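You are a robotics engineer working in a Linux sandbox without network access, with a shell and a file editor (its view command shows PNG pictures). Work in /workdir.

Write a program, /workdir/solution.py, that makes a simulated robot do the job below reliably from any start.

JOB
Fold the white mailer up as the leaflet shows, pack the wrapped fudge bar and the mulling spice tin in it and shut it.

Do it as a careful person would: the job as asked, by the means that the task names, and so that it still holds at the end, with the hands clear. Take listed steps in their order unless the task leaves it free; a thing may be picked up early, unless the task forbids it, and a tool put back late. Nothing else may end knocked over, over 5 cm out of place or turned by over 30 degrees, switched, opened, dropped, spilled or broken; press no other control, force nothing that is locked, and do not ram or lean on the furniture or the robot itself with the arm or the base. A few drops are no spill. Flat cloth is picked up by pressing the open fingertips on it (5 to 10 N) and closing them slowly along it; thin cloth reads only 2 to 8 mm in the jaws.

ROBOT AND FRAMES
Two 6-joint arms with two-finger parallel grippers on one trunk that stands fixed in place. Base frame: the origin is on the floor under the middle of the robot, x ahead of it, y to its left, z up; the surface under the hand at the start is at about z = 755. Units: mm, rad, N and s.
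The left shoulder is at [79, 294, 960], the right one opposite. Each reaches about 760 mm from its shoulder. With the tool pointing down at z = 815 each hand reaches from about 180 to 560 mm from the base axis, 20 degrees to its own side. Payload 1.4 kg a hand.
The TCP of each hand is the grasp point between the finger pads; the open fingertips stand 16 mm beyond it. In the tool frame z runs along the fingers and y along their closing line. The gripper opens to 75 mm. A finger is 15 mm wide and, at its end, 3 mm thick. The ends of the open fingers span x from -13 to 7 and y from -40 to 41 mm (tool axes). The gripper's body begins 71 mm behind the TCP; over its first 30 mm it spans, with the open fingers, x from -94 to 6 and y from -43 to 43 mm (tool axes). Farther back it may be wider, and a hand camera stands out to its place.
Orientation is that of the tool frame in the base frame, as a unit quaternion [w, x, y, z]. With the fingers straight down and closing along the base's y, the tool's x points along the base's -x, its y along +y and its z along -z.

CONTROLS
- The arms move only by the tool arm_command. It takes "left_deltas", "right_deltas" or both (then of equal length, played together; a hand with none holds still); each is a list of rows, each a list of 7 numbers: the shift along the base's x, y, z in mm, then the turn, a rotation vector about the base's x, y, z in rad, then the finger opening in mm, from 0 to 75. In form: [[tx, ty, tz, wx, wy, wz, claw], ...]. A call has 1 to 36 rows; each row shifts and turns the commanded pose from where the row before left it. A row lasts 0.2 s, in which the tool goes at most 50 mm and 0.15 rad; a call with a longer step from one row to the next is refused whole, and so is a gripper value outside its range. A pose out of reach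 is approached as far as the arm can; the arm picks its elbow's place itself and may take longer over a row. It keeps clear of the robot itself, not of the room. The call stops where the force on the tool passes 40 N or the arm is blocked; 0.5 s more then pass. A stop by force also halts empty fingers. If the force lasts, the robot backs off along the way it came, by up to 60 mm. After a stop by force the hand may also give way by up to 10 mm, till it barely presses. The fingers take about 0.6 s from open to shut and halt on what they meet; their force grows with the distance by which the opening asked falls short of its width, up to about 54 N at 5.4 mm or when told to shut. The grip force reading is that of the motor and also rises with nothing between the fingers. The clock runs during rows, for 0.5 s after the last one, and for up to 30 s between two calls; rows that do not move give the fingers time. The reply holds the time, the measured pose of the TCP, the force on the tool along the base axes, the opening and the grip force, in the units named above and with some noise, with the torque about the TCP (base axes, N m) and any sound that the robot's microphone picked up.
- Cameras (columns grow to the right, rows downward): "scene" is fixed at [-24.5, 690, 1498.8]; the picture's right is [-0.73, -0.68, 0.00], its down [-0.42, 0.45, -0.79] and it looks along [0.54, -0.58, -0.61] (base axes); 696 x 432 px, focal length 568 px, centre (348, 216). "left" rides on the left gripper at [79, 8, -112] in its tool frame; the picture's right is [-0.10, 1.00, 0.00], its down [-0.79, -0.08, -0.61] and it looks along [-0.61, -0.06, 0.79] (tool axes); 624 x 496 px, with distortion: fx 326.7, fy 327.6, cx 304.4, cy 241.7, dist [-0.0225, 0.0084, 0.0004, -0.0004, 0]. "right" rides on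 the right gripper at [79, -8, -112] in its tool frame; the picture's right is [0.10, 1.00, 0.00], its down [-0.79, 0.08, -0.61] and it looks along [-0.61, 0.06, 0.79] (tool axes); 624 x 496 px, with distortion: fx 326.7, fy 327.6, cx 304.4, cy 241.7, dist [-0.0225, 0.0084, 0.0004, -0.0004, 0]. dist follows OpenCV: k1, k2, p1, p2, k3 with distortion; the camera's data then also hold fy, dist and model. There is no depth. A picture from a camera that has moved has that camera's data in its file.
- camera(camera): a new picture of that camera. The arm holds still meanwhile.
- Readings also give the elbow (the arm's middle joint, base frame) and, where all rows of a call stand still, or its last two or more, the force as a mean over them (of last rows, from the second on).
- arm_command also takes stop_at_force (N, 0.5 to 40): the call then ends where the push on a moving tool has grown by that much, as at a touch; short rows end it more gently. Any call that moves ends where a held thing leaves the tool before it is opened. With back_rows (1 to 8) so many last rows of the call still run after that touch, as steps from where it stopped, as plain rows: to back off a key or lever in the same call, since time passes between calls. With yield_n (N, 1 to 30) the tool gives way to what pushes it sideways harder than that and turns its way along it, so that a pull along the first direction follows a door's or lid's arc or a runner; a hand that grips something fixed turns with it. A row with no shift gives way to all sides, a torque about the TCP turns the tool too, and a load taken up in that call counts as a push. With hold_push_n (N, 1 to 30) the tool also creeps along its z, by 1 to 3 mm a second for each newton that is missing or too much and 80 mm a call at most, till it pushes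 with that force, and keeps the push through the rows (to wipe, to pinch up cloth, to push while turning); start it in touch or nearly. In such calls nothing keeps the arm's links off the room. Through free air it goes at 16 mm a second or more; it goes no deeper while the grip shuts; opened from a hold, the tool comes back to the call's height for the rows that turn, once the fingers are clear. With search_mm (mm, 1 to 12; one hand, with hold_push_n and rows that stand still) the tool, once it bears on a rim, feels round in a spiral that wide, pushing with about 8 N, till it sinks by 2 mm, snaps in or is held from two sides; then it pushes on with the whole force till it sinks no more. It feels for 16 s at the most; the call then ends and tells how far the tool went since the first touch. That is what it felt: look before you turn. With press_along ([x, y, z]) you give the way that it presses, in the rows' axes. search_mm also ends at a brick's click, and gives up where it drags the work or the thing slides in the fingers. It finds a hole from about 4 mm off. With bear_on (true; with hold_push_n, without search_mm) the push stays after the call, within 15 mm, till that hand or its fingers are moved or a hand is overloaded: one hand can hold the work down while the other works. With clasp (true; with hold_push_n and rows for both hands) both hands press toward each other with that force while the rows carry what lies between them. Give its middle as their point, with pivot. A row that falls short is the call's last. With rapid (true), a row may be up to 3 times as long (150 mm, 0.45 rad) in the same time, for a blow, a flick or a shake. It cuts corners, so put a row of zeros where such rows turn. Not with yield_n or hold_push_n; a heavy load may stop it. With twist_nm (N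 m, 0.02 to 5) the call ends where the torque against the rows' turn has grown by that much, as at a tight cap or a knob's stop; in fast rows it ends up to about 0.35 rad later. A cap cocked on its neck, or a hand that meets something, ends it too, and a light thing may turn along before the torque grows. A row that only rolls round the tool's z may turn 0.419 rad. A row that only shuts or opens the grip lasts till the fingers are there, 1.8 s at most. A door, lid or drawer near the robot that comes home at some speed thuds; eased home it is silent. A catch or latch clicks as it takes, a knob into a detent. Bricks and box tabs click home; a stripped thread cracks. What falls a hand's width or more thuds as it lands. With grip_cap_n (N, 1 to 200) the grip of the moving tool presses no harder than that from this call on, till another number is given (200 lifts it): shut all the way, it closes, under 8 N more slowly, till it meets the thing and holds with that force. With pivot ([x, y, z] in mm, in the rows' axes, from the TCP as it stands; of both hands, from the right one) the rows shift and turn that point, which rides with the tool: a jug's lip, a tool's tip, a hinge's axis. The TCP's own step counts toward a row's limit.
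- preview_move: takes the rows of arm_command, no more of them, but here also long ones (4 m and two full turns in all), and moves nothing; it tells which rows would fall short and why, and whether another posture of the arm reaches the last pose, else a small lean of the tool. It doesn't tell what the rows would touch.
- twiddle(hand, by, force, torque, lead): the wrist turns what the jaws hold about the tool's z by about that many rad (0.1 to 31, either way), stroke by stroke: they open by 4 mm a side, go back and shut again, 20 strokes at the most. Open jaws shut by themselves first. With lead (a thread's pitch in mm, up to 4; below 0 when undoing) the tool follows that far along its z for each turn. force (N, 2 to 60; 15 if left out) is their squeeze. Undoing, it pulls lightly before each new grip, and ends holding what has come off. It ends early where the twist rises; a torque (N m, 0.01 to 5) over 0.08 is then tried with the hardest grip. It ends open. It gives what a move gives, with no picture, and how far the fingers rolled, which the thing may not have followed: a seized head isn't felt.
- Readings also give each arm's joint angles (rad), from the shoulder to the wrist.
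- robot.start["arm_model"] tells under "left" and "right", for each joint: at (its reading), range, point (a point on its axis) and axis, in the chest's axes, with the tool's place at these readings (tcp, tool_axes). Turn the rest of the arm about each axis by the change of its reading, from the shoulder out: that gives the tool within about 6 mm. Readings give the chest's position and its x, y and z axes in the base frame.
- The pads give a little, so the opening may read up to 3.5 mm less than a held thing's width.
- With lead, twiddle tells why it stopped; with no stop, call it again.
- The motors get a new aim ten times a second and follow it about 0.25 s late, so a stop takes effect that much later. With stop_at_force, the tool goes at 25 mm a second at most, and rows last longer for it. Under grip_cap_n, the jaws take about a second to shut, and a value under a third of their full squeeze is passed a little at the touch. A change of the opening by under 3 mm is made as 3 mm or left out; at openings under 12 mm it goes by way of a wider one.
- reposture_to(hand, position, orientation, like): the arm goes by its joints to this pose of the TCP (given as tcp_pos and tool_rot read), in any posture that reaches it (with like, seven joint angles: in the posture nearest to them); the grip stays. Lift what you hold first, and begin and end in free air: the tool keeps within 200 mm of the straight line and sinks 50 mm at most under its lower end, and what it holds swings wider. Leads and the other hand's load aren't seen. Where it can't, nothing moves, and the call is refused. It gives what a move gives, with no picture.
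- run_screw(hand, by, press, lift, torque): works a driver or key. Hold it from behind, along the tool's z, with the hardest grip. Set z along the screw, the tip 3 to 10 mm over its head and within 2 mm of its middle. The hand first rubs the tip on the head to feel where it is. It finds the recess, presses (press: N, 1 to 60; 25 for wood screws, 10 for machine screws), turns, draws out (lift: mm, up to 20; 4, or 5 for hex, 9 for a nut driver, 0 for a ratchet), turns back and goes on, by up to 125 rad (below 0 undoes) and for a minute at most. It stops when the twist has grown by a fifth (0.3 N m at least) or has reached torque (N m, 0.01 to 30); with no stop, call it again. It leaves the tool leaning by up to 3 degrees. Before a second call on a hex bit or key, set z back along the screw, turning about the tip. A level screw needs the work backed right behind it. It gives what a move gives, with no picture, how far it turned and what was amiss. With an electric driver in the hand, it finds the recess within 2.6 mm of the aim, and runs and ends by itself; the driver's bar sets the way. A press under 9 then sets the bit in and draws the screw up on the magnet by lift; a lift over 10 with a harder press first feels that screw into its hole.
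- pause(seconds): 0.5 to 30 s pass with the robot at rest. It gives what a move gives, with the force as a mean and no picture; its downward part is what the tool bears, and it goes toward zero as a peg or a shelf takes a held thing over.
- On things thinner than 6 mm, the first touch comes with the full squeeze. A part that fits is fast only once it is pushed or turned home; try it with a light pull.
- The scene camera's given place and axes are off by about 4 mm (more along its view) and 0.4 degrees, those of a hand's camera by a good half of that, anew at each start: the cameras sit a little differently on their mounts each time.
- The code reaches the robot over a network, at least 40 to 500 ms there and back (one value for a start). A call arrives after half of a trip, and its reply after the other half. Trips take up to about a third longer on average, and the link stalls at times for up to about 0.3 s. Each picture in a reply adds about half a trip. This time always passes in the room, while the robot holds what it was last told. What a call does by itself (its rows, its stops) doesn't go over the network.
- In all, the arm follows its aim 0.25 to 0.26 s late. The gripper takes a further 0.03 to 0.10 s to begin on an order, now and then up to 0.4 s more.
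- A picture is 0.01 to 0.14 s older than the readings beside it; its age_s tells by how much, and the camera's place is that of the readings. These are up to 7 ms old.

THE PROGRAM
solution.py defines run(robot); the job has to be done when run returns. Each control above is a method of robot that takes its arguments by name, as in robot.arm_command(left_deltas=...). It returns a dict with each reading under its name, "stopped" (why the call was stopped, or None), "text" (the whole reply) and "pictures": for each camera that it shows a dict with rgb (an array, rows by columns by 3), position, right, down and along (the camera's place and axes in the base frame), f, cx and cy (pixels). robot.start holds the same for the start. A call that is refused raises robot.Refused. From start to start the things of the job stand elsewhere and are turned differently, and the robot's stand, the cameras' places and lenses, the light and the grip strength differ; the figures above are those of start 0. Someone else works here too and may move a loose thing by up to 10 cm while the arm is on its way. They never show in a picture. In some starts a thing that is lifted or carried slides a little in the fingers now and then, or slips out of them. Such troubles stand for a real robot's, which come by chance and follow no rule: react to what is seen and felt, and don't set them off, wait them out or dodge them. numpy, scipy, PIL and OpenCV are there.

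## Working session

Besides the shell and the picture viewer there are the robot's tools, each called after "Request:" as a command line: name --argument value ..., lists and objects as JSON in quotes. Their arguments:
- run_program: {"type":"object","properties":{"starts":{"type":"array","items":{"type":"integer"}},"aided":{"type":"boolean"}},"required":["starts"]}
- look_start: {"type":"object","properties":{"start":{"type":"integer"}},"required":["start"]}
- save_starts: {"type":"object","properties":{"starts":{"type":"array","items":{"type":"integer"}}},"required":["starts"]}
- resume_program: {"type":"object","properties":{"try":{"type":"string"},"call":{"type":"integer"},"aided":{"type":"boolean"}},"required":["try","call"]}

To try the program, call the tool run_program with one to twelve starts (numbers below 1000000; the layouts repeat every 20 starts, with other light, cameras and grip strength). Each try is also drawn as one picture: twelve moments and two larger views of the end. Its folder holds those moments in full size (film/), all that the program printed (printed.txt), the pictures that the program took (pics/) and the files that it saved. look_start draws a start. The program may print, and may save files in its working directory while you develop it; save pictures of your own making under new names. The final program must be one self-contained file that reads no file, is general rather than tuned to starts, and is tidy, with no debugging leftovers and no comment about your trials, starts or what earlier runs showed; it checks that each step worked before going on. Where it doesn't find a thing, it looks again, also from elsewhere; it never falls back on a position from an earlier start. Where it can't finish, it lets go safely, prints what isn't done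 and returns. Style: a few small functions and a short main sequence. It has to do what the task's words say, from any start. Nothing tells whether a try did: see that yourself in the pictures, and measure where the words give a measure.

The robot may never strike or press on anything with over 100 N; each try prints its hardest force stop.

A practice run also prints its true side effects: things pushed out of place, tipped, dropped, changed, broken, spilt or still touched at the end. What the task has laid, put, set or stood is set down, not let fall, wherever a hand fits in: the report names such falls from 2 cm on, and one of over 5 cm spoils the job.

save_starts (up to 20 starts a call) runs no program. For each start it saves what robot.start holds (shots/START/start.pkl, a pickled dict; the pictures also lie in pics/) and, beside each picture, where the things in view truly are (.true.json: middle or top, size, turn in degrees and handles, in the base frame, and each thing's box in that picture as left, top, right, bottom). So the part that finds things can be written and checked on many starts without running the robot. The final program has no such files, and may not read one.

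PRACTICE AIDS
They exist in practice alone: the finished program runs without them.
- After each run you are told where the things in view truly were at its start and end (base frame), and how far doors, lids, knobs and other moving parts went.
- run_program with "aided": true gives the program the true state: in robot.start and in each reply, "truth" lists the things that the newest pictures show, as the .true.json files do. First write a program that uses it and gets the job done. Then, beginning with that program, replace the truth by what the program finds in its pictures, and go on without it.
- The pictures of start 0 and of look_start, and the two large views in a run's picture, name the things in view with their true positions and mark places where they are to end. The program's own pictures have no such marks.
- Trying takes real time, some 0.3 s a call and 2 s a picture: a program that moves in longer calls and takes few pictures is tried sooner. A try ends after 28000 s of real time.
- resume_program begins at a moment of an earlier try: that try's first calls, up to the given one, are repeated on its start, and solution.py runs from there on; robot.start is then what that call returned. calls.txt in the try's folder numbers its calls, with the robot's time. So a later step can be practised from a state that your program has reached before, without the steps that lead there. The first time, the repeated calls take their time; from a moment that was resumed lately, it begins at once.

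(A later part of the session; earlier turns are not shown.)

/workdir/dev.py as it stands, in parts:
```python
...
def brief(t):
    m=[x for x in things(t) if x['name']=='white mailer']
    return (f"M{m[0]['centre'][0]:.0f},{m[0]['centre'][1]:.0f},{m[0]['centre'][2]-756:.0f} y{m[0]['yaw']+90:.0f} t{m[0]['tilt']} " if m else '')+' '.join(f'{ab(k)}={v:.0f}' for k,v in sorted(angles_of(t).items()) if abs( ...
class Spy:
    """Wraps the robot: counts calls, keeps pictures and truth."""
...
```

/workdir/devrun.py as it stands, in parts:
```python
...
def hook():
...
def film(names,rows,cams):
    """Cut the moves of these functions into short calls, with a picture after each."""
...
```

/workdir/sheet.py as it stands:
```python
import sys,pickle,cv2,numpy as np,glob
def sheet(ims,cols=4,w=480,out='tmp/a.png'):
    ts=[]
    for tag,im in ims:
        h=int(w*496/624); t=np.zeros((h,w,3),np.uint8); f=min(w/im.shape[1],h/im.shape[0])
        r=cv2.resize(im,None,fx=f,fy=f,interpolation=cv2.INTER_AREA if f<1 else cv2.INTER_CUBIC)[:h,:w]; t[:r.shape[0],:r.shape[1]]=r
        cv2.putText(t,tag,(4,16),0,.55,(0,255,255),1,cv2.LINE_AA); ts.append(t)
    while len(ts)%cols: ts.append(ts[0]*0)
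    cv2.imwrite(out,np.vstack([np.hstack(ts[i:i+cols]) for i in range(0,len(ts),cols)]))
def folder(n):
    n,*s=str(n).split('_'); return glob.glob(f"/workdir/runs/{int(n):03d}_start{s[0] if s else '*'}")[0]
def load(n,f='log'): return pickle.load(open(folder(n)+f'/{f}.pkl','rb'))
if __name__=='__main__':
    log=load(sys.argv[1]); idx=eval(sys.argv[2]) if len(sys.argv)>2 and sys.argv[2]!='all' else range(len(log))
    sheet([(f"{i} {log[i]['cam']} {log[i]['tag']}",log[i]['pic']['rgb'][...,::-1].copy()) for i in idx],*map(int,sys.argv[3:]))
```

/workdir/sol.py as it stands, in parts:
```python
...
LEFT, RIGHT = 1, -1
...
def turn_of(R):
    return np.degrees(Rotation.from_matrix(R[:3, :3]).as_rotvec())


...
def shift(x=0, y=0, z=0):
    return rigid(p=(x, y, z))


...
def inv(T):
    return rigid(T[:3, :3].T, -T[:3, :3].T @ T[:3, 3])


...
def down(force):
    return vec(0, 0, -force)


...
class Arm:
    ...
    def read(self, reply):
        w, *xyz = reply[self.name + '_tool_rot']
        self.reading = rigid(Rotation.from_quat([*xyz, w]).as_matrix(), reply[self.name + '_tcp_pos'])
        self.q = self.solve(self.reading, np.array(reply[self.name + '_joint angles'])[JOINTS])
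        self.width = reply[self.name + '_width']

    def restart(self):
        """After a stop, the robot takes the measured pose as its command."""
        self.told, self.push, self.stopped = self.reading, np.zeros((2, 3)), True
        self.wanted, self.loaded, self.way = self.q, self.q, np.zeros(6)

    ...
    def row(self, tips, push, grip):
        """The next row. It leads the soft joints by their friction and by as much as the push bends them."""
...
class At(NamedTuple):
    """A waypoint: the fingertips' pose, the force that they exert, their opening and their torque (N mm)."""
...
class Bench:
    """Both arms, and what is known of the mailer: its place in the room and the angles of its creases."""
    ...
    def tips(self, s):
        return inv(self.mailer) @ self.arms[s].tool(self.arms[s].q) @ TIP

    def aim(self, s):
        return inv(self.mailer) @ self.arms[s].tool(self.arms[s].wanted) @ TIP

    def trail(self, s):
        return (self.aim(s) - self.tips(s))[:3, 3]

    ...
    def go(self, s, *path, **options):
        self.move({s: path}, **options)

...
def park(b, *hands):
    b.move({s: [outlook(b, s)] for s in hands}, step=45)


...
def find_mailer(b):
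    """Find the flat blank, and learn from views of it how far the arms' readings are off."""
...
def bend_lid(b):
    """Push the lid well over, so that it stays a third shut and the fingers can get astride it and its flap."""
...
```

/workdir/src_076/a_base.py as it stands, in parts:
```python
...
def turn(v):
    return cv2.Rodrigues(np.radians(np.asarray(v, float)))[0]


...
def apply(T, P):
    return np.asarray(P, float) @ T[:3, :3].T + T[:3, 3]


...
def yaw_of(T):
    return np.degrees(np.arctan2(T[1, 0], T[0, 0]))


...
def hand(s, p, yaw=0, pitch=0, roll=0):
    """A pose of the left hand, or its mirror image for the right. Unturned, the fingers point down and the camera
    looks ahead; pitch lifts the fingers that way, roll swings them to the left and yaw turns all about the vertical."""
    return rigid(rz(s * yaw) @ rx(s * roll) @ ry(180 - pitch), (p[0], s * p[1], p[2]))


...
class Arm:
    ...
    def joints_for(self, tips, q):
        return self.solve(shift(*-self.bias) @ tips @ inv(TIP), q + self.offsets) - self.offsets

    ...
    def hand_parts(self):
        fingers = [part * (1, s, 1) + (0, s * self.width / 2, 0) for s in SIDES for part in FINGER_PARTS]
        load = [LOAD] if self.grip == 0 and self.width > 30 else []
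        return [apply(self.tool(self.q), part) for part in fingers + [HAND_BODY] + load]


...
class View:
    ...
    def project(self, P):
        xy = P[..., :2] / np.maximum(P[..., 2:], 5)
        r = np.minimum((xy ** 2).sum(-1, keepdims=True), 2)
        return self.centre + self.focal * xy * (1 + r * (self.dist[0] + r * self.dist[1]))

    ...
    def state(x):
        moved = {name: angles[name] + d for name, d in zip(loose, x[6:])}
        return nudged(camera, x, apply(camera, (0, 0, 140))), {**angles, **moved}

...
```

```bash
cd /workdir; cat > tmp/bl2.py <<'E'
import sys,glob; sys.path.insert(0,'/workdir')
import sheet,numpy as np,sol
from dev import *
np.set_printoptions(precision=0,suppress=True,linewidth=220)
for d in sorted(sum([glob.glob(f'runs/{int(r):03d}_start*') for r in sys.argv[1:]],[])):
    run=str(int(d[5:8]))+'_'+d.split('start')[-1]
    try: cs=sheet.load(run,'calls')
    except Exception: continue
    for k,c in enumerate(cs):
        if c['at'] and c['at'].startswith('leaning') and 'right_deltas' in c['kw'] and c['push'][-1][0][2]<-12 and abs(c['aim'][-1][2,3]-64)<3:
            r=(c['aim'][-1]-c['tips'][-1])[:3,3]; p=cs[k-1]; r0=(p['aim'][-1]-p['tips'][-1])[:3,3]
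            rot=sol.turn_of(c['tips'][-1]@sol.inv(c['aim'][-1]))
            print(run,c['n'],'aim',c['aim'][-1][:3,3],'before',r0,'trail',r,'rot',rot,'q',np.degrees(c['reply']['right_joint angles']))
E
python3 tmp/bl2.py 67 68 69 70 ; diff <(sed -n '/^def shut_lid/,/^# ---/p' src_069/c_steps.py) <(sed -n '/^def shut_lid/,/^# ---/p' src/c_steps.py);  diff <(sed -n '/^def shut_lid/,/^# ---/p' src_067/c_steps.py) <(sed -n '/^def shut_lid/,/^# ---/p' src/c_steps.py)
```

```text
67_102 431 aim [ -0. -86.  64.] before [ 3. -1.  2.] trail [1. 1. 1.] rot [-1.  1.  0.] q [ 18.  23.   0. 121.  21.  45. -69.]
67_105 487 aim [ -0. -86.  64.] before [3. 2. 2.] trail [44. 42. 52.] rot [-13.   9.  -2.] q [ 17.  28.   0. 123.  23.  52. -60.]
67_105 521 aim [ -0. -86.  64.] before [3. 0. 0.] trail [6. 2. 6.] rot [-1.  2. -1.] q [ 20.  29.   0. 111.  42.  40. -86.]
67_105 569 aim [ -0. -85.  64.] before [ 2. -1. -5.] trail [8. 3. 7.] rot [-2.  3. -0.] q [ 21.  33.   0. 104.  53.  42. -95.]
67_113 449 aim [ -0. -86.  64.] before [ 1. -0. -1.] trail [47. 35. 49.] rot [-11.  11.  -2.] q [ 20.  25.   0. 127.  14.  49. -60.]
67_113 462 aim [ -0. -86.  64.] before [-1.  1. -0.] trail [46. 37. 49.] rot [-10.  11.  -2.] q [ 19.  26.   0. 125.  17.  49. -61.]
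67_113 475 aim [ -0. -86.  64.] before [-0.  3. -2.] trail [52. 41. 50.] rot [-12.  11.  -2.] q [ 19.  26.   0. 126.  17.  50. -63.]
67_120 441 aim [ -0. -86.  64.] before [ 0. -1. -1.] trail [3. 1. 2.] rot [-1.  1. -1.] q [ 19.  22.   0. 123.  12.  45. -60.]
67_132 446 aim [ -0. -86.  64.] before [0. 0. 0.] trail [47. 38. 51.] rot [-11.  11.  -2.] q [ 19.  27.   0. 125.  19.  50. -62.]
67_132 479 aim [ -0. -85.  64.] before [-2. -0. -1.] trail [16.  1.  6.] rot [-1.  6. -1.] q [ 20.  32.   0. 106.  48.  41. -94.]
67_132 511 aim [ -0. -85.  64.] before [-2. -1. -0.] trail [-1.  4.  7.] rot [-2.  1. -0.] q [  21.   26.    0.  116.   50.   42. -107.]
67_135 498 aim [ -0. -86.  64.] before [ 1.  0. -1.] trail [3. 2. 4.] rot [-1.  1. -0.] q [ 19.  21.   0. 123.  12.  42. -60.]
67_138 465 aim [ -0. -86.  64.] before [-3. -1.  1.] trail [4. 3. 5.] rot [-1.  2. -0.] q [ 19.  23.   0. 121.  15.  45. -63.]
67_139 451 aim [ -0. -86.  64.] before [0. 2. 1.] trail [17.  6.  5.] rot [-2.  6. -2.] q [ 20.  22.   0. 124.  16.  44. -60.]
67_139 482 aim [ -0. -86.  64.] before [ 1. -0. -1.] trail [17.  3.  6.] rot [-1.  6. -2.] q [ 22.  21.   0. 123.  28.  41. -76.]
67_139 515 aim [ -0. -86.  64.] before [ 2.  1. -1.] trail [5. 3. 4.] rot [-1.  2. -1.] q [ 21.  17.   0. 129.  29.  41. -83.]
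68_141 445 aim [ -0. -86.  64.] before [1. 2. 2.] trail [-0.  3.  1.] rot [-1.  0. -1.] q [ 18.  24.   0. 119.  19.  44. -67.]
68_143 447 aim [ -0. -86.  64.] before [ 1.  0. -1.] trail [3. 2. 2.] rot [-1.  1. -0.] q [ 19.  23.   0. 120.  18.  45. -67.]
68_144 448 aim [ -0. -86.  64.] before [0. 1. 1.] trail [-0.  5.  3.] rot [-2.  1. -1.] q [ 20.  23.   0. 121.  18.  48. -61.]
68_146 509 aim [ -0. -86.  64.] before [ 2. -0. -0.] trail [2. 2. 1.] rot [-1.  1. -0.] q [ 19.  22.   0. 122.  14.  43. -63.]
68_148 538 aim [ -0. -86.  64.] before [2. 1. 0.] trail [3. 3. 3.] rot [-1.  1. -0.] q [ 19.  23.   0. 120.  15.  44. -57.]
68_151 472 aim [ -0. -86.  64.] before [1. 3. 2.] trail [4. 5. 4.] rot [-1.  1. -0.] q [ 19.  22.   0. 122.  15.  45. -67.]
68_154 444 aim [ -0. -86.  64.] before [-1. -1.  2.] trail [1. 2. 2.] rot [-1.  1. -1.] q [ 18.  23.   0. 120.  16.  42. -63.]
68_156 518 aim [ -0. -86.  64.] before [ 1. -1.  0.] trail [2. 2. 1.] rot [-1.  0. -0.] q [ 18.  24.   0. 119.  19.  43. -61.]
68_157 504 aim [ -0. -86.  64.] before [-0. -0. -1.] trail [2. 2. 2.] rot [-1.  1. -0.] q [ 19.  22.   0. 121.  17.  42. -66.]
69_150 480 aim [ -0. -86.  64.] before [1. 2. 1.] trail [1. 4. 1.] rot [-1.  1. -1.] q [ 18.  23.   0. 120.  19.  44. -64.]
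69_160 454 aim [ -0. -86.  64.] before [ 3. -0.  2.] trail [4. 0. 1.] rot [-1.  1. -0.] q [ 19.  23.   0. 121.  15.  44. -63.]
69_160 502 aim [ -0. -86.  64.] before [5. 1. 1.] trail [8. 5. 4.] rot [-2.  2. -2.] q [ 19.  23.   0. 122.  15.  45. -60.]
69_165 450 aim [ -0. -86.  64.] before [-2.  0. -2.] trail [-3.  4.  2.] rot [-1. -0. -0.] q [ 17.  24.   0. 119.  19.  43. -61.]
69_167 483 aim [ -0. -86.  64.] before [1. 0. 0.] trail [1. 2. 1.] rot [-1.  1. -0.] q [ 19.  23.   0. 121.  18.  44. -61.]
69_167 532 aim [ -0. -86.  64.] before [-0.  0.  0.] trail [2. 2. 2.] rot [-1.  1. -1.] q [ 20.  21.   0. 125.   7.  48. -47.]
69_167 565 aim [ -0. -86.  64.] before [-0. -0. -1.] trail [4. 3. 2.] rot [-1.  2. -1.] q [ 19.  24.   0. 120.  12.  47. -51.]
69_167 598 aim [ -0. -86.  64.] before [ 1. -1. -1.] trail [3. 3. 2.] rot [-1.  1. -1.] q [ 19.  25.   0. 117.  14.  46. -52.]
69_169 451 aim [ -0. -86.  64.] before [ 2. -1.  2.] trail [2. 2. 1.] rot [-1.  1. -0.] q [ 18.  21.   0. 124.  14.  43. -63.]
69_172 442 aim [ -0. -86.  64.] before [-0.  0.  1.] trail [3. 2. 2.] rot [-1.  1. -1.] q [ 19.  21.   0. 124.  13.  43. -62.]
69_173 478 aim [ -0. -86.  64.] before [-1. -0.  2.] trail [3. 2. 5.] rot [-1.  1. -0.] q [ 19.  21.   0. 124.  10.  43. -61.]
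69_175 484 aim [ -0. -86.  64.] before [-1. -1. -3.] trail [47. 40. 50.] rot [-12.  10.  -2.] q [ 18.  25.   0. 126.  18.  50. -60.]
69_175 519 aim [ -0. -86.  64.] before [-0. -2. -0.] trail [2. 1. 2.] rot [-1.  1. -0.] q [ 21.  13.   0. 133.  17.  41. -69.]
70_160 473 aim [ -0. -85.  64.] before [ 1. -0.  1.] trail [2. 2. 2.] rot [-1.  1. -1.] q [ 14.  25.   0. 126.   6.  32. -64.]
70_167 482 aim [ -0. -85.  64.] before [-2.  0. -2.] trail [-0.  4.  2.] rot [-1.  1. -1.] q [ 14.  24.   0. 127.   8.  33. -61.]
70_175 454 aim [ -0. -85.  64.] before [-3.  1. -1.] trail [1. 3. 4.] rot [-1.  1. -0.] q [ 14.  24.   0. 126.   4.  30. -60.]
70_178 489 aim [ -0. -85.  64.] before [ 1.  1. -3.] trail [1. 4. 3.] rot [-1.  1. -0.] q [ 14.  24.   0. 126.   6.  34. -64.]
70_181 458 aim [ -0. -85.  64.] before [2. 1. 1.] trail [2. 2. 2.] rot [-1.  1. -0.] q [ 14.  26.   0. 124.   8.  33. -66.]
70_183 440 aim [ -0. -85.  64.] before [-0. -1.  1.] trail [-0.  4.  3.] rot [-1.  1. -1.] q [ 14.  25.   0. 125.   7.  34. -66.]
70_184 443 aim [ -0. -85.  64.] before [ 2. -2. -1.] trail [4. 2. 2.] rot [-1.  0.  0.] q [ 15.  25.   0. 126.  10.  35. -63.]
70_190 438 aim [ -0. -85.  64.] before [ 0. -1. -0.] trail [-1.  2.  2.] rot [-1.  1. -1.] q [ 13.  25.   0. 125.   8.  33. -63.]
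70_194 473 aim [ -0. -85.  64.] before [ 1. -1.  1.] trail [-0.  3.  2.] rot [-1.  1. -1.] q [ 14.  25.   0. 126.   5.  31. -61.]
2c2,3
<     rim = hand(RIGHT, (0, 85.5, 64), -90, 50)
---
>     """The right hand leans on the side wall, clear of the wing that slides in past it."""
>     rim = hand(RIGHT, (0, 84.5, 64), -90, 61)
7c8,9
<         b.approach(RIGHT, shift(0, -20, 30) @ rim)
---
>         b.approach(RIGHT, hand(RIGHT, (0, 105, 94), -90, 52))
>         b.go(RIGHT, shift(0, -8, 30) @ rim)
13c15
<                 survey(b, LEFT, loose)
---
>                 survey(b, LEFT, {**loose, 'lid': (-12, 65)})
15,23c17,20
<             grip = tuck_flap(b)
<             b.go(LEFT, *[push_lid(lid, force, grip + 3.1 * k, slope) for k, (lid, force, slope) in enumerate(
<                 ((70, 4, 26), (72, 4, 18), (74, 4, 11), (77, 4, 5), (80, 4, 0), (85, 5, -2), (91, 8, -4)))], step=6)
<             b.wait(5)
<             b.go(LEFT, b.aim(LEFT), shift(z=50) @ b.aim(LEFT))
<             park(b, LEFT)
<         b.angles.update(back=90, lid=91, flap=88)
<         survey(b, LEFT, {'lid': (20, 92)}, ({}, {'lid': 45, 'flap': 80}))
<     require(b.angles['lid'] >= 82, 'the lid does not stay shut')
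---
>             press_lid(b, tuck_flap(b))
>     for s in SIDES:
>         survey(b, s, {'lid': (20, 92)}, ({'back': 90, 'lid': 91, 'flap': 88}, {'lid': 52, 'flap': 65}))
>         require(b.angles['lid'] >= 82, 'the lid does not stay shut')
2,5c2,6
<     rim = hand(RIGHT, (0, 85.5, 64), -90, 50)
<     loose, shapes = {'lid': (-12, 92), 'flap': (50, 120)}, ({}, {'lid': 10, 'flap': 78})
<     survey(b, LEFT, loose, shapes)
<     if b.angles['lid'] <= 84:
---
>     """The right hand leans on the side wall, clear of the wing that slides in past it."""
>     rim = hand(RIGHT, (0, 84.5, 64), -90, 61)
>     loose = {'lid': (-12, 92), 'flap': (50, 120)}
>     survey(b, LEFT, loose, ({}, {'lid': 10, 'flap': 78}))
>     if b.angles['lid'] < 82:
7c8,9
<         b.approach(RIGHT, shift(0, -20, 30) @ rim)
---
>         b.approach(RIGHT, hand(RIGHT, (0, 105, 94), -90, 52))
>         b.go(RIGHT, shift(0, -8, 30) @ rim)
13c15
<                 survey(b, LEFT, loose)
---
>                 survey(b, LEFT, {**loose, 'lid': (-12, 65)})
15,23c17,20
<             grip = tuck_flap(b)
<             b.go(LEFT, *[push_lid(lid, force, grip + 3.1 * k, slope) for k, (lid, force, slope) in enumerate(
<                 ((70, 4, 26), (72, 4, 18), (74, 4, 11), (77, 4, 5), (80, 4, 0), (85, 5, -2), (91, 8, -4)))], step=6)
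<             b.wait(5)
<             b.go(LEFT, b.aim(LEFT), shift(z=50) @ b.aim(LEFT))
<             park(b, LEFT)
<         b.angles.update(lid=90, flap=89)
<         survey(b, LEFT, loose, shapes)
<     require(b.angles['lid'] > 84, 'the lid does not stay shut')
---
>             press_lid(b, tuck_flap(b))
>     for s in SIDES:
>         survey(b, s, {'lid': (20, 92)}, ({'back': 90, 'lid': 91, 'flap': 88}, {'lid': 52, 'flap': 65}))
>         require(b.angles['lid'] >= 82, 'the lid does not stay shut')
```

Request:
save_starts --starts '[213]'

```text
shots/213: start.pkl, pics/000_scene.true.json, pics/000_right.true.json, pics/000_left.true.json
```

```bash
cd /workdir; cat runs/076_start213/pics/554_left.json; sed -n '/^class View/,/^def /p' src/a_base.py | head -50; sed -n 488,516p runs/076_start213/calls.txt | tr '\n' ';'; cat dev.py
```

```text
{"position": [393.1, 271.5, 1011.6], "right": [0.9937, -0.0795, 0.0784], "down": [-0.1005, -0.332, 0.9379], "along": [-0.0485, -0.9399, -0.3379], "f": 326.7, "cx": 304.4, "cy": 241.7, "fy": 327.6, "dist": [-0.0225, 0.0084, 0.0004, -0.0004, 0], "model": "radial", "age_s": 0.044}class View:
    """One picture, with its lens and the pose of its camera. Its methods take points in the camera's frame.

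    An edge is a point on a border, with two neighbours: one outward, where it is mostly darker, and one along it."""

    def __init__(self, picture):
        self.rgb = picture['rgb']
        axes = np.column_stack([picture['right'], picture['down'], picture['along']])
        self.pose = rigid(Rotation.from_matrix(axes).as_matrix(), picture['position'])
        self.focal = vec(picture['f'], picture.get('fy', picture['f']))
        self.centre = vec(picture['cx'], picture['cy'])
        self.dist = picture.get('dist', (0, 0))
        self.smooth = cv2.GaussianBlur(self.rgb.astype('f4'), (0, 0), 0.6)
        self.hidden = np.ones(self.rgb.shape[:2], 'u1')
        self.hidden[2:-2, 2:-2] = 0

    def project(self, P):
        xy = P[..., :2] / np.maximum(P[..., 2:], 5)
        r = np.minimum((xy ** 2).sum(-1, keepdims=True), 2)
        return self.centre + self.focal * xy * (1 + r * (self.dist[0] + r * self.dist[1]))

    def hide(self, P, margin):
        if P[:, 2].max() > 5:
            hull = cv2.convexHull(np.clip(self.project(P), -5000, 5000).astype('i4'))
            cv2.fillConvexPoly(self.hidden, hull, 1)
            cv2.polylines(self.hidden, [hull], True, 1, 2 * margin)

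    def trace(self, edges):
        """The pixels of edges, and their normals toward the dark side."""
        uv, outward, onward = self.project(edges).transpose(1, 0, 2)
        normal = unit(onward - uv)[:, ::-1] * (1, -1)
        return uv, normal * np.sign(np.sum(normal * (outward - uv), 1, keepdims=True))

    def steps(self, edges, reach, rising):
        """Across each edge, the five clearest steps in colour within reach: their offsets in pixels and their weights,
        in which a step to a brighter colour counts by the factor rising. Also tells which edges are in view."""
        uv, normal = self.trace(edges)
        out = np.arange(-reach - 1, reach + 1.1, 0.5)
        at = (uv[:, None] + normal[:, None] * out[:, None]).astype('f4')
        along = np.float32(normal[:, None, ::-1] * (1, -1))
        line = np.mean([cv2.remap(self.smooth, at + d * along, None, cv2.INTER_LINEAR) for d in (-1.5, 0, 1.5)], 0)
        free = cv2.remap(self.hidden, at, None, cv2.INTER_NEAREST, borderValue=1) == 0
        free &= edges[:, :1, 2] > 25
        drop = line[:, :-2] - line[:, 2:]
        size = np.sqrt(np.mean(drop ** 2, -1))
        before, height, after = size[:, :-2], size[:, 1:-1], size[:, 2:]
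        weight = (height >= before) * (height > after) * free[:, 2:-2] * np.maximum(height - 2, 0) / (height + 4)
        weight *= np.where(drop[:, 1:-1, 2] > 0, 1, rising)
        offset = out[2:-2] + 0.25 * (before - after) / np.minimum(before - 2 * height + after, -1e-6)
        best = np.argsort(-weight, 1)[:, :5]
488 997.8 s camera;489 999.7 s arm_command;490 999.9 s camera;491 1005.7 s arm_command;492 1006.9 s arm_command;493 1007.2 s camera;494 1008.8 s arm_command;495 1009.8 s arm_command;496 1011.2 s arm_command;497 1013.6 s arm_command;498 1014.6 s arm_command;499 1014.9 s camera;500 1019.2 s arm_command;501 1020.2 s arm_command;502 1021.1 s arm_command;503 1023.1 s arm_command;504 1024.7 s arm_command;505 1026.3 s arm_command;506 1027.9 s arm_command;507 1029.4 s arm_command;508 1031.0 s arm_command;509 1032.6 s arm_command;510 1041.3 s pause;511 1043.5 s arm_command;512 1044.6 s arm_command;513 1046.6 s arm_command;514 1046.9 s camera;515 1051.9 s arm_command;516 1052.2 s camera;"""Development helpers (not part of the final program)."""
import pickle, os, glob, copy, traceback
import numpy as np
np.set_printoptions(precision=1,suppress=True,linewidth=200)
SHORT={'front wall':'front','back wall':'back','tuck flap':'flap','lid':'lid'}
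for s in('left','right'):
    SHORT.update({f'{s} front ear':f'{s} front ear',f'{s} back ear':f'{s} back ear',f'{s} lid wing':f'{s} wing',f'{s} outer wall':f'{s} outer',f'{s} wall top':f'{s} top',f'{s} inner wall':f'{s} inner'})
def things(t): return t['things'] if isinstance(t,dict) else (t or [])
def angles_of(t):
    T={SHORT[x['name'][13:]]:x for x in things(t) if x['name'][13:] in SHORT}; A={k:x['now'] for k,x in T.items()}
    for end,e in(('front',-1),('back',1)):
        for k,x in T.items():
            if end+' ear' in k and end not in A: v=np.array(x['axis'])*(1 if 'left' in k else -1)*e; A[end]=float(np.degrees(np.arctan2(v[2],e*np.sign(v[0])*np.hypot(*v[:2]))))
    return A
def ab(n): return ''.join(w[0] for w in n.split()).upper() if ' ' in n else n
def brief(t):
    m=[x for x in things(t) if x['name']=='white mailer']
    return (f"M{m[0]['centre'][0]:.0f},{m[0]['centre'][1]:.0f},{m[0]['centre'][2]-756:.0f} y{m[0]['yaw']+90:.0f} t{m[0]['tilt']} " if m else '')+' '.join(f'{ab(k)}={v:.0f}' for k,v in sorted(angles_of(t).items()) if abs(v)>.5)
class Spy:
    """Wraps the robot: counts calls, keeps pictures and truth."""
    def __init__(s,robot,n=0): s._r=robot; s.start=robot.start; s.Refused=robot.Refused; s.n=n; s.log=[]; s.last=robot.start; s.tag=''; s.truth=robot.start.get('truth'); s.bench=None
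    def __getattr__(s,name):
        def f(**kw):
            r=getattr(s._r,name)(**kw); s.n+=1
            if r.get('truth'): s.truth=r['truth']
            if name=='camera':
                b=s.bench
                s.log.append(dict(tag=f'{s.n} {s.tag}',cam=kw['camera'],pic=r['pictures'][kw['camera']],truth=r.get('truth'),state=None if b is None else state(b)))
            else:
                s.last=r
                if r.get('stopped'): print('  STOP',s.n,r['stopped'])
                for l in r['text'].split('\n'):
                    if name!='preview_move' and any(w in l.lower() for w in('sound','click','short','thud','reach')): print('  TEXT',s.n,l[:40],l[-130:] if len(l)>40 else '')
            return r
        return f
def state(b): return copy.deepcopy({k:(v if k!='arms' else {h:a.__dict__ for h,a in v.items()}) for k,v in b.__dict__.items() if k!='robot'})
def restore(C,st,robot=None):
    b=C.Bench.__new__(C.Bench); b.__dict__.update(copy.deepcopy(st)); b.robot=robot; arms={}
    for h,d in b.arms.items():
        a=C.Arm.__new__(C.Arm); a.__dict__.update(d); arms[h]=a
        a.__dict__.setdefault('unsure',False)
        if a.push.ndim==1: a.push=np.array([a.push,np.zeros(3)])
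    b.arms=arms; return b
def mark(b,name):
    pickle.dump((b.robot.n,state(b)),open(f'ck_{name}.pkl','wb')); print('MARK',name,'call',b.robot.n,'t',b.robot.last['time_s'])
def resume(C,robot,run,name):
    n,st=pickle.load(open(glob.glob(f'/workdir/runs/{run:03d}_*/ck_{name}.pkl')[0],'rb'))
    spy=Spy(robot,n); b=restore(C,st,spy); spy.bench=b; return b
def fresh(C,robot):
    spy=Spy(robot); b=C.Bench(spy); spy.bench=b; return b
def finish(b): pickle.dump(b.robot.log,open('log.pkl','wb'))
def snap(b,cam,tag):
    b.robot.tag=tag; v=b.look(cam); b.robot.tag=''; return v
def say(b,tag,*sides):
    print(b.robot.n,tag,*[f"{h[0]} tip{b.tip(h)[:3,3]} aim{b.aim(h)[:3,3]} F{b.arms[h].force} w{b.arms[h].width:.0f}" for h in sides],'|',brief(b.robot.truth))
def guarded(f,b):
    import sys
    out=sys.stdout; sys.stdout=open('out.txt','w',buffering=1)
    try: f(b)
    except Exception: traceback.print_exc(file=sys.stdout)
    mark(b,'end'); finish(b); sys.stdout=out
```

```bash
cd /workdir; cat > tmp/recon.py <<'E'
"""State of a bench at a late moment of an un-aided try, rebuilt from its pictures."""
import sys,pickle,json,glob,cv2,copy; sys.path.insert(0,'/workdir')
import numpy as np, sol, devrun
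np.set_printoptions(precision=1,suppress=True,linewidth=200)
D='/workdir/runs/076_start213/pics/'
def pic(n):
    j=json.load(open(D+n+'.json')); j['rgb']=cv2.imread(D+n+'.png')[...,::-1].copy(); return j
class R:
    start=pickle.load(open('/workdir/shots/213/start.pkl','rb')); Refused=ValueError; queue=[]
    def camera(s,camera):
        n=s.queue.pop(0); assert camera in n,(camera,n); return {'pictures':{camera:pic(n)}}
r=R(); b=sol.Bench(r)
def move(b,paths,**k):
    for s,p in paths.items():
        at=p[-1] if isinstance(p[-1],sol.At) else sol.At(p[-1]); a=b.arms[s]
        a.q=a.wanted=a.joints_for(b.mailer@at.pose,a.q)
        if at.grip is not None: a.grip=a.width=at.grip
sol.Bench.move=move; sol.Bench.settle=lambda b,s:None
r.queue+=['001_scene','005_left','009_left','014_left','017_left','023_right','028_right','033_right','037_right']
sol.find_mailer(b); print(b.mailer[:3,3],[(np.degrees(a.offsets),a.bias) for a in b.arms.values()])
b.first_place=b.mailer; b.mailer=sol.WORK_PLACE
b.angles=dict(pickle.load(open('/workdir/runs/070_start194/ck_16.pkl','rb'))[1]['angles']); print(b.angles)
L,Rr=sol.LEFT,sol.RIGHT; loose={'lid':(-12,92),'flap':(50,120)}
sol.park(b,L,Rr)
def sight(s,n,*a):
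    r.queue.append(n); b.sight(s,*a); print(n,b.mailer[:3,3],round(sol.yaw_of(b.mailer),1),b.arms[s].bias,{k:round(v) for k,v in b.angles.items() if k in('lid','flap','left wing','right wing')},'tips',b.tips(s)[:3,3])
sight(L,'521_left',{'lid':(-12,20),'left wing':(-10,115)})
sight(Rr,'543_right',{'lid':(-12,20),'right wing':(-10,115)})
sight(L,'545_left',loose,({}, {'lid': 10, 'flap': 78}))
rim=sol.hand(Rr,(0,84.5,64),-90,61)
b.go(Rr,sol.At(sol.hand(Rr,(0,105,94),-90,52),grip=64))
sight(Rr,'548_right',{})
b.go(Rr,rim); M=b.mailer
sight(L,'554_left',loose)
print('moved while leaning',(sol.inv(M)@b.mailer)[:3,3])
pickle.dump((499,devrun.state(b),M),open('/workdir/tmp/st499.pkl','wb'))
sight(L,'570_left',{**loose,'lid':(-12,65)})
E
grep -n "^PANELS" -A22 src/a_base.py | head -50; python3 tmp/recon.py; sed -n 1,12p runs/070_start194/out.txt | head -3; ./o.sh 70 194 16
```

```text
397:PANELS = mailer_panels()
398-SLOTS = [[(x, y), (x, y + 4.5), (x + 22.3, y + 4.5), (x + 22.3, y), (x, y)] for x in (17.8, -40.1) for y in (80.5, -85)]
399-
400-
401-def blank_edges():
402-    """The edges of all slots and panels on both faces of the flat blank. For each, the number of its panel and that
403-    of the panel which folds there: 0 for a cut edge."""
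404-    found = [(edge, 0, 0) for slot in SLOTS for edge in edges_around(slot, 3, -1)]
405-    for k, (name, (parent, _, _, outline)) in enumerate(PANELS.items()):
406-        edges = edges_around(outline + outline[:1], 3)
407-        beyond = edges[:, 0] + 20 * (edges[:, 1] - edges[:, 0])
408-        crease = np.max([max(j, k) * inside(panel[3], beyond) for j, (other, panel) in enumerate(PANELS.items())
409-                         if name == panel[0] or other == parent], 0)
410-        found += [(edge, k, j) for edge, j in zip(edges, crease)]
411-    return map(np.array, zip(*[(edge + (0, 0, z), k, j) for edge, k, j in found for z in (0, CARD)]))
412-
413-
414-EDGES, EDGE_PANEL, EDGE_CREASE = blank_edges()
415-
416-
417-def panel_poses(angles):
418-    """Each panel's map from the flat blank to the mailer's frame."""
419-    poses = {}
[410.3  29.  755. ] [(array([ 0.4,  0.1,  0.1,  2.4,  2.2, -1.2]), array([-5.4, -2.6,  1.2])), (array([-0.2, -0. ,  0.4,  4.9,  1.3, -0.3]), array([ 5.4,  2.6, -0.5]))]
{'floor': 0.0, 'front': 88, 'back': 89, 'lid': np.float64(-0.557189782597042), 'flap': np.float64(78.6846054505037), 'left front ear': 90, 'left back ear': 90, 'left wing': np.float64(89.98768472503387), 'left outer': 90, 'left top': 82, 'left inner': 98, 'right front ear': 90, 'right back ear': 90, 'right wing': np.float64(3.9814337323101885), 'right outer': 90, 'right top': 82, 'right inner': 98}
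521_left [385.2   3.  755. ] 0.2 [-5.4 -2.6  1.2] {'lid': 0, 'flap': 79, 'left wing': 90, 'right wing': 4} tips [ -9.4 149.5 189.5]
543_right [382.  -1. 755.] -0.5 [ 5.4  2.6 -0.6] {'lid': -1, 'flap': 79, 'left wing': 90, 'right wing': 89} tips [  -6.8 -152.8  189.2]
545_left [382.8  -1.  755. ] -0.5 [-5.4 -2.6  1.6] {'lid': -1, 'flap': 79, 'left wing': 90, 'right wing': 89} tips [-10.1 147.5 189.1]
548_right [381.3  -3.  755. ] -0.6 [5.4 2.6 0.2] {'lid': -1, 'flap': 79, 'left wing': 90, 'right wing': 89} tips [   2.8 -102.3   95.1]
554_left [381.8  -2.6 755. ] -0.7 [-5.4 -2.6  2. ] {'lid': -1, 'flap': 79, 'left wing': 90, 'right wing': 89} tips [ -9.8 148.5 187. ]
moved while leaning [0.5 0.3 0. ]
570_left [321.4  -1.1 755. ] 7.7 [-5.4 -2.6  1.6] {'lid': 11, 'flap': 77, 'left wing': 90, 'right wing': 89} tips [ 71.2 140.6 189.7]
STEP 0 find the mailer call 0 t0 real0
 calib 0.87 0.98 0.93 0.98 0.93 0.96 0.92 0.94 rms 0.48 [[-0.0, 0.3, -0.0, 3.5, 1.2, -0.0], [0.6, -0.0, 0.2, -0.4, 1.9, 1.1]] [ 6.  1. -0.] [-6. -1.  0.] [418. 132.]
STEP 1 find the fudge bar call 31 t54 real113
STEP 16 fold the right wing call 439 t935 real2534
 #69 441 fold_wing:1410 L 0.77 0.78 M387,0,0 d0,-0 err-3,2,1 h-0
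 #70 449 fold_wing:1412 R 0.84 0.84 M381,2,0 d-4,2 err-5,-0,0 h2 lid=-1/-1 RW=2/1
 #71 463 fold_wing:1423 R 0.77 0.77 0.76 0.76 M378,4,-0 d-3,2 err-6,2,1 h3 lid=-1/-1 RW=91/93
STEP 17 shut the lid call 463 t983 real2706
 #72 465 shut_lid:1492 L 0.72 0.75 0.49 0.75 0.72 0.75 0.46 0.47 M381,6,0 d3,2 err-3,4,1 h-0 lid=-1/-1 flap=79/80
 #73 468 shut_lid:1495 R 0.70 0.71 M379,2,-1 d-2,-4 err-5,0,0 h3
 #74 475 shut_lid:1499 L 0.74 0.74 0.74 0.74 M380,4,0 d1,2 err-4,1,1 h1 lid=-1/-0 flap=79/80
 #75 490 shut_lid:1502 L 0.64 0.66 0.66 0.66 M380,2,1 d-0,-2 err-4,-1,2 h2 lid=35/33 flap=77/80
 #76 509 shut_lid:1506 L 0.80 0.79 0.50 0.68 0.78 0.79 0.49 0.68 M381,7,1 d1,5 err-3,3,1 h0 lid=86/91
 #77 511 shut_lid:1506 R 0.89 0.89 0.61 0.79 M378,5,0 d-3,-1 err-6,1,0 h3 lid=88/91
```

```bash
cd /workdir; cat > exp499.py <<'E'
import sys,pickle,traceback
sys.path.insert(0,'/workdir')
import numpy as np, sol, devrun
from sol import *
from dev import brief
def main(robot,body):
    out=sys.stdout; sys.stdout=open('out.txt','w',buffering=1); devrun.hook()
    n,st,M=pickle.load(open('/workdir/tmp/st499.pkl','rb'))
    b=Bench.__new__(Bench); b.__dict__.update(st); b.robot=spy=devrun.Spy(robot,n); spy.bench=b; devrun.B.append(b)
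    r=robot.pause(seconds=0.5); spy.last=r
    for a in b.arms.values(): a.read(r); a.grip=round(a.width); a.restart()
    a=b.arms[RIGHT]; rim=hand(RIGHT,(0,84.5,64),-90,61)
    a.row(M@shift(z=7)@rim,np.zeros((2,3)),64)
    for _ in range(6): a.row(M@rim,np.array([down(17),np.zeros(3)]),64)
    a.stopped=False
    print('right trail',b.trail(RIGHT),'rot',turn_of(b.tips(RIGHT)@inv(b.aim(RIGHT))),'tips',b.tips(RIGHT)[:3,3],brief(r.get('truth')))
    try: body(b)
    except Exception: traceback.print_exc(file=sys.stdout)
    print('END',spy.n,brief(spy.truth)); pickle.dump(spy.log,open('log.pkl','wb')); pickle.dump(spy.calls,open('calls.pkl','wb')); sys.stdout=out
E
cat > solution.py <<'E'
import sys
sys.path.insert(0,'/workdir')
import exp499,devrun,sol
def body(b):
    for c in('scene','right','left'): b.robot.camera(camera=c)
    print(devrun.brief(b.robot.truth))
    devrun.film(('bend_lid',),6,('scene','other','own'))
    sol.bend_lid(b)
def run(robot): exp499.main(robot,body)
E
```

```text
(no output)
```

Request:
resume_program --try "076_start213" --call 499 --aided true

```text
start 213: the program ran to its end; ended at 1063 s after 61 calls; force stops 0; side effects: gift box right side is still touched; gift box right roll is still touched; picture: runs/078_start213/film.png
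truly, at the start (base frame, mm): white mailer middle [425.0, 30.0, 756.0], turned -90.0 degrees; wrapped fudge bar middle [556.0, 348.0, 764.0], turned -9.0 degrees; white mailer inside top [429.0, 30.0, 758.0], turned -90.0 degrees; mulling spice tin middle [565.0, -311.0, 764.0], turned -96.0 degrees; white mailer left front ear middle [342.0, 139.0, 756.0], turned to -0.0 degrees (shut 90.0, open 0.0); white mailer right front ear middle [342.0, -79.0, 756.0], turned to -0.0 degrees (shut 90.0, open 0.0); white mailer right wall top middle [425.0, -123.0, 756.0], turned to 0.0 degrees (shut 90.0, open 0.0); white mailer right inner wall middle [425.0, -156.0, 756.0], turned to 0.0 degrees (shut 90.0, open 0.0); white mailer right outer wall middle [425.0, -89.0, 756.0], turned to -0.0 degrees (shut 90.0, open 0.0); white mailer left outer wall middle [425.0, 149.0, 756.0], turned to -0.0 degrees (shut 90.0, open 0.0); white mailer front wall middle [341.0, 30.0, 756.0], turned to 0.0 degrees (shut 90.0, open 0.0); white mailer left wall top middle [425.0, 183.0, 756.0], turned to 0.0 degrees (shut 90.0, open 0.0); white mailer left inner wall middle [425.0, 216.0, 756.0], turned to 0.0 degrees (shut 90.0, open 0.0); white mailer right back ear middle [508.0, -79.0, 756.0], turned to 0.0 degrees (shut 90.0, open 0.0); white mailer left back ear middle [508.0, 139.0, 756.0], turned to 0.0 degrees (shut 90.0, open 0.0); white mailer back wall middle [510.0, 30.0, 756.0], turned to -0.0 degrees (shut 90.0, open 0.0)
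truly, at the end (base frame, mm): white mailer middle [396.0, 0.0, 756.0], turned -90.0 degrees; wrapped fudge bar middle [399.0, 31.0, 767.0], turned -1.0 degrees; white mailer inside top [400.0, 0.0, 758.0], turned -90.0 degrees; mulling spice tin middle [398.0, -30.0, 767.0], turned 179.0 degrees; white mailer right wall top middle [395.0, -85.0, 818.0], turned to 80.9 degrees (shut 90.0, open 0.0); white mailer right lid wing middle [400.0, -77.0, 849.0], turned to 91.2 degrees (shut 90.0, open 0.0); white mailer right outer wall middle [395.0, -89.0, 787.0], turned to 89.8 degrees (shut 90.0, open 0.0); white mailer right inner wall middle [395.0, -82.0, 789.0], turned to 98.4 degrees (shut 90.0, open 0.0); white mailer tuck flap middle [365.0, 0.0, 893.0], turned to 79.7 degrees (shut 90.0, open 0.0); white mailer lid middle [419.0, -1.0, 861.0], turned to 33.3 degrees (shut 90.0, open 0.0); white mailer front wall middle [341.0, 0.0, 787.0], turned to 89.5 degrees (shut 90.0, open 0.0); white mailer back wall middle [449.0, -1.0, 787.0], turned to 90.8 degrees (shut 90.0, open 0.0); white mailer left lid wing middle [401.0, 75.0, 849.0], turned to 93.0 degrees (shut 90.0, open 0.0); white mailer left wall top middle [396.0, 85.0, 818.0], turned to 80.3 degrees (shut 90.0, open 0.0); white mailer left outer wall middle [396.0, 88.0, 787.0], turned to 89.6 degrees (shut 90.0, open 0.0)
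truly, parts that move: white mailer left front ear turns from 90 (shut) to 0 (open) degrees: -0 at the start, -26 to 161.4 on the way, 89.5 at the end; white mailer right front ear turns from 90 (shut) to 0 (open) degrees: -0 at the start, -26 to 155.9 on the way, 90 at the end; white mailer right wall top turns from 90 (shut) to 0 (open) degrees: 0 at the start, -0.8 to 95.4 on the way, 80.9 at the end; white mailer right inner wall turns from 90 (shut) to 0 (open) degrees: 0 at the start, 0 to 111.6 on the way, 98.4 at the end; white mailer right outer wall turns from 90 (shut) to 0 (open) degrees: -0 at the start, -1.8 to 90.2 on the way, 89.8 at the end; white mailer left outer wall turns from 90 (shut) to 0 (open) degrees: -0 at the start, -0 to 90.2 on the way, 89.6 at the end; white mailer front wall turns from 90 (shut) to 0 (open) degrees: 0 at the start, 0 to 147.6 on the way, 89.5 at the end; white mailer left wall top turns from 90 (shut) to 0 (open) degrees: 0 at the start, -0.2 to 94.2 on the way, 80.3 at the end
```

```bash
cd /workdir; cat runs/078_start213/out.txt | cut -c1-220; python3 - <<'E'
import sheet
L=sheet.load('78_213','log'); print(len(L),[l['tag'] for l in L][:12])
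import cv2
ims=[(f"{k} {l['cam']}",l['pic']['rgb'][...,::-1].copy()) for k,l in enumerate(L) if k in (0,1,2)]
ims.append(('orig 554',cv2.imread('runs/076_start213/pics/554_left.png')))
sheet.sheet(ims,2,700,'tmp/b.png')
E
```

```text
right trail [4. 4. 6.] rot [-1.  2. -1.] tips [ -4. -89.  58.] M397,-1,0 y0 t0 back=90 flap=80 front=89 LT=80 LW=93 lid=-1 RBE=90 RFE=90 RI=98 RO=90 RT=81 RW=91
M397,-1,0 y0 t0 back=90 flap=80 front=89 LO=90 LT=80 LW=93 lid=-1 RFE=90 RI=98 RO=90 RT=81 RW=91
   ~3 bend_lid:1470 L[ 69. 110. 220.] tr[1. 1. 2.] w0/0 | M397,-1,0 y0 t0 back=90 flap=80 front=89 LI=99 LT=80 LW=93 lid=-1 RFE=90 RI=98 RO=90 RT=81 RW=91
   ~6 bend_lid:1470 L[ 69.   0. 205.] tr[5. 1. 6.] w0/0 | M397,-1,0 y0 t0 back=90 flap=80 front=89 LO=90 LT=80 LW=93 lid=-1 RI=98 RO=90 RT=81 RW=91
   ~9 bend_lid:1471 L[ 69.   0. 205.] tr[-0.  1.  7.] w0/0 | M397,-1,0 y0 t0 back=90 flap=80 front=89 LO=90 LT=80 LW=93 lid=-1 RI=98 RO=90 RT=81 RW=91
   ~12 bend_lid:1471 L[ 69.   0. 205.] tr[-3. -2. -4.] w0/0 | M397,-1,0 y0 t0 back=90 flap=80 front=89 LO=90 LT=80 LW=93 lid=-1 RI=98 RO=90 RT=81 RW=91
   ~15 bend_lid:1472 L[ 69.   0. 150.] tr[-4. -4. -2.] w0/0 | M396,-1,0 y0 t0 back=90 flap=80 front=89 LO=90 LT=80 LW=93 lid=-1 RI=98 RO=90 RT=81 RW=91
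   ~18 bend_lid:1475 L[ 52.   0. 151.] tr[-2. -2. -3.] w0/0 | M396,-1,0 y0 t0 back=90 flap=80 front=89 LO=90 LT=80 LW=93 lid=3 RI=98 RO=90 RT=81 RW=91
   ~21 bend_lid:1475 L[ 36.   0. 149.] tr[-1. -2. -3.] w0/0 | M396,-1,0 y0 t0 back=91 flap=80 front=90 LO=90 LT=80 LW=93 lid=11 RI=98 RO=90 RT=81 RW=91
   ~24 bend_lid:1475 L[ 20.   0. 144.] tr[-2. -2. -3.] w0/0 | M396,-1,0 y0 t0 back=91 flap=80 front=90 LO=90 LT=80 LW=93 lid=21 RI=98 RO=90 RT=81 RW=91
   ~27 bend_lid:1475 L[  6.   0. 136.] tr[ 6. -2.  3.] w0/0 | M396,-1,0 y0 t0 back=91 flap=80 front=90 LO=90 LT=80 LW=93 lid=38 RI=98 RO=90 RT=81 RW=91
   ~30 bend_lid:1475 L[ -7.   0. 126.] tr[ 0. -2. -1.] w0/0 | M396,-1,0 y0 t0 back=91 flap=80 front=90 LO=90 LT=80 LW=93 lid=45 RO=90 RT=81 RW=91
   ~33 bend_lid:1475 L[-17.   0. 114.] tr[ 1. -3.  2.] w0/0 | M396,-1,0 y0 t0 back=91 flap=80 front=90 LO=90 LT=80 LW=93 lid=57 RO=90 RT=81 RW=91
   ~36 bend_lid:1477 L[ -0.   0. 130.] tr[-0. -2. -4.] w0/0 | M396,0,0 y0 t0 back=91 flap=80 front=90 LO=90 LT=80 LW=93 lid=38 RI=98 RO=90 RT=81 RW=91
   ~39 bend_lid:1477 L[ 17.   0. 142.] tr[-2. -1. -6.] w0/0 | M396,0,0 y0 t0 back=91 flap=80 front=90 LO=90 LT=80 LW=93 lid=33 RI=98 RO=90 RT=81 RW=91
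   ~42 bend_lid:1478 L[ 17.   0. 192.] tr[-3.  0. -5.] w0/0 | M396,0,0 y0 t0 back=91 flap=80 front=90 LO=90 LT=80 LW=93 lid=33 RI=98 RO=90 RT=81 RW=91
END 559 M396,0,0 y0 t0 back=91 flap=80 front=90 LO=90 LT=80 LW=93 lid=33 RI=98 RO=90 RT=81 RW=91
45 ['500 None', '501 None', '502 None', '504 bend_lid:1470', '505 bend_lid:1470', '506 bend_lid:1470', '508 bend_lid:1470', '509 bend_lid:1470', '510 bend_lid:1470', '512 bend_lid:1471', '513 bend_lid:1471', '514 bend_lid:1471']
```

View /workdir/tmp/b.png

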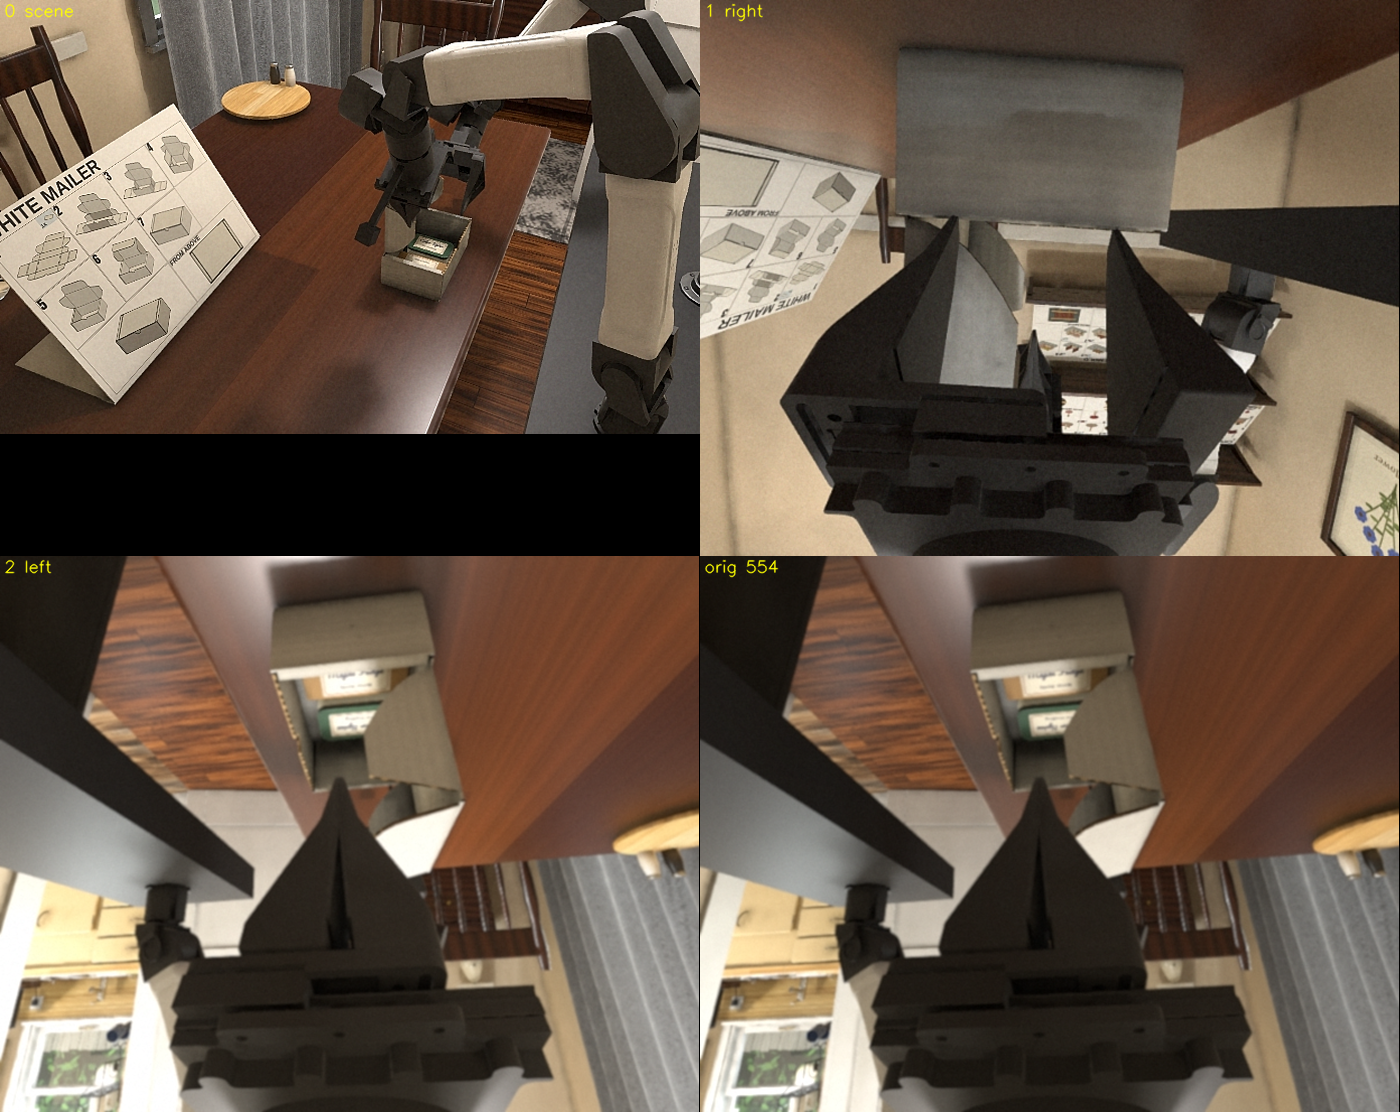

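```bash
cd /workdir; cat > tmp/hyp.py <<'E'
exec(open('/workdir/tmp/recon.py').read().replace("sight(L,'570_left',{**loose,'lid':(-12,65)})","r.queue.append('570_left'); view=b.sight(L,{**loose,'lid':(-12,65)})").replace("print(","(lambda *a:0)("))
out=[]
for name,T in (('held',rim),('slipped',sol.shift(-47,-38,-50)@rim@np.eye(4))):
    if name=='slipped': T=T.copy(); T[:3,:3]=sol.turn(np.array([-12,10,-2.]))@T[:3,:3]
    a=b.arms[Rr]; a.q=a.joints_for(M@T,a.q); a.width=64
    im=view.rgb[...,::-1].copy(); im=np.clip((im/255.)**0.6*255,0,255).astype('u1'); S=3; im=cv2.resize(im,None,fx=S,fy=S,interpolation=cv2.INTER_CUBIC)
    for h in a.hand_parts():
        P=sol.apply(sol.inv(view.pose),h); cv2.polylines(im,[cv2.convexHull((view.project(P)*S).astype('i4'))],True,(0,255,255),1)
    out.append(im[200:1100,450:1350])
cv2.imwrite('/workdir/tmp/b.png',np.hstack(out))
E
python3 tmp/hyp.py; grep -n "^FINGER_PARTS" -B3 -A6 src/a_base.py; grep -n "^TIP" src/a_base.py; grep -n "leaning(" src/*.py; grep -n "steer(" src/*.py
```

```text
126-                RIGHT: rigid(turn((-30.58, -27.70, 81.11)), (79.3, -7.6, -111.5))}
127-FINGER_OUTLINE = vec((8.3, 15.2, -35.8), (8.1, 6.3, -13.9), (8.0, 1.4, 15.0), (8.5, 0, 15.3), (-4.9, 0, 12.3),
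128-                     (-26.3, 0, -12))
129:FINGER_PARTS = [vec((8.5, 0, 15.3), (8, 1.4, 15), (-5, 0, 12.3), (8, 6.3, -14), (8, 0, -14), (-28, 0, -14),
130-                    (-28, 5, -14)),
131-                vec((8, 6.3, -14), (8, 0, -14), (-28, 0, -14), (8, 26, -64), (8, 0, -64), (-75, 0, -64),
132-                    (-75, 26, -64))]
133-GRASP = hand(LEFT, (-2, 0, 1), 0, 30)
134-LOAD = apply(TIP @ inv(GRASP), [(x, y, z) for x in (-48, 48) for y in (-25, 25) for z in (-2, 20)])
135-HAND_BODY = vec(*[(x, y, z) for x in (-94, 10) for y in (-48, 48) for z in (-60, -125)])
124:TIP = shift(6, 0, 15)
src/c_steps.py:6:def leaning(b, s, pose, force, grip):
src/c_steps.py:126:        with leaning(b, RIGHT, hand(RIGHT, (-10, 30, 3), -80, 35), 15, 0):
src/c_steps.py:169:        with leaning(b, RIGHT, hand(RIGHT, (-10, 160, 3), -90, 38), 22, 75):
src/c_steps.py:194:    with leaning(b, RIGHT, hand(RIGHT, (5, 178, 3), -90, 38), 22, 75):
src/c_steps.py:683:        with leaning(b, RIGHT, rim, 17, 64):
src/b_bench.py:60:    def steer(self, paths, limit=5):
src/c_steps.py:565:        b.steer({LEFT: (path, (1, 0, 1)), RIGHT: ([At(lid, -at.force * (1, 0, 0)) for at in path], (1, 0, 0))})
src/c_steps.py:643:    b.steer({LEFT: (path, (1, 0, 1))}, 3)
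src/c_steps.py:660:    b.steer({LEFT: (path, (1, 0, 1.5))}, 4)
```

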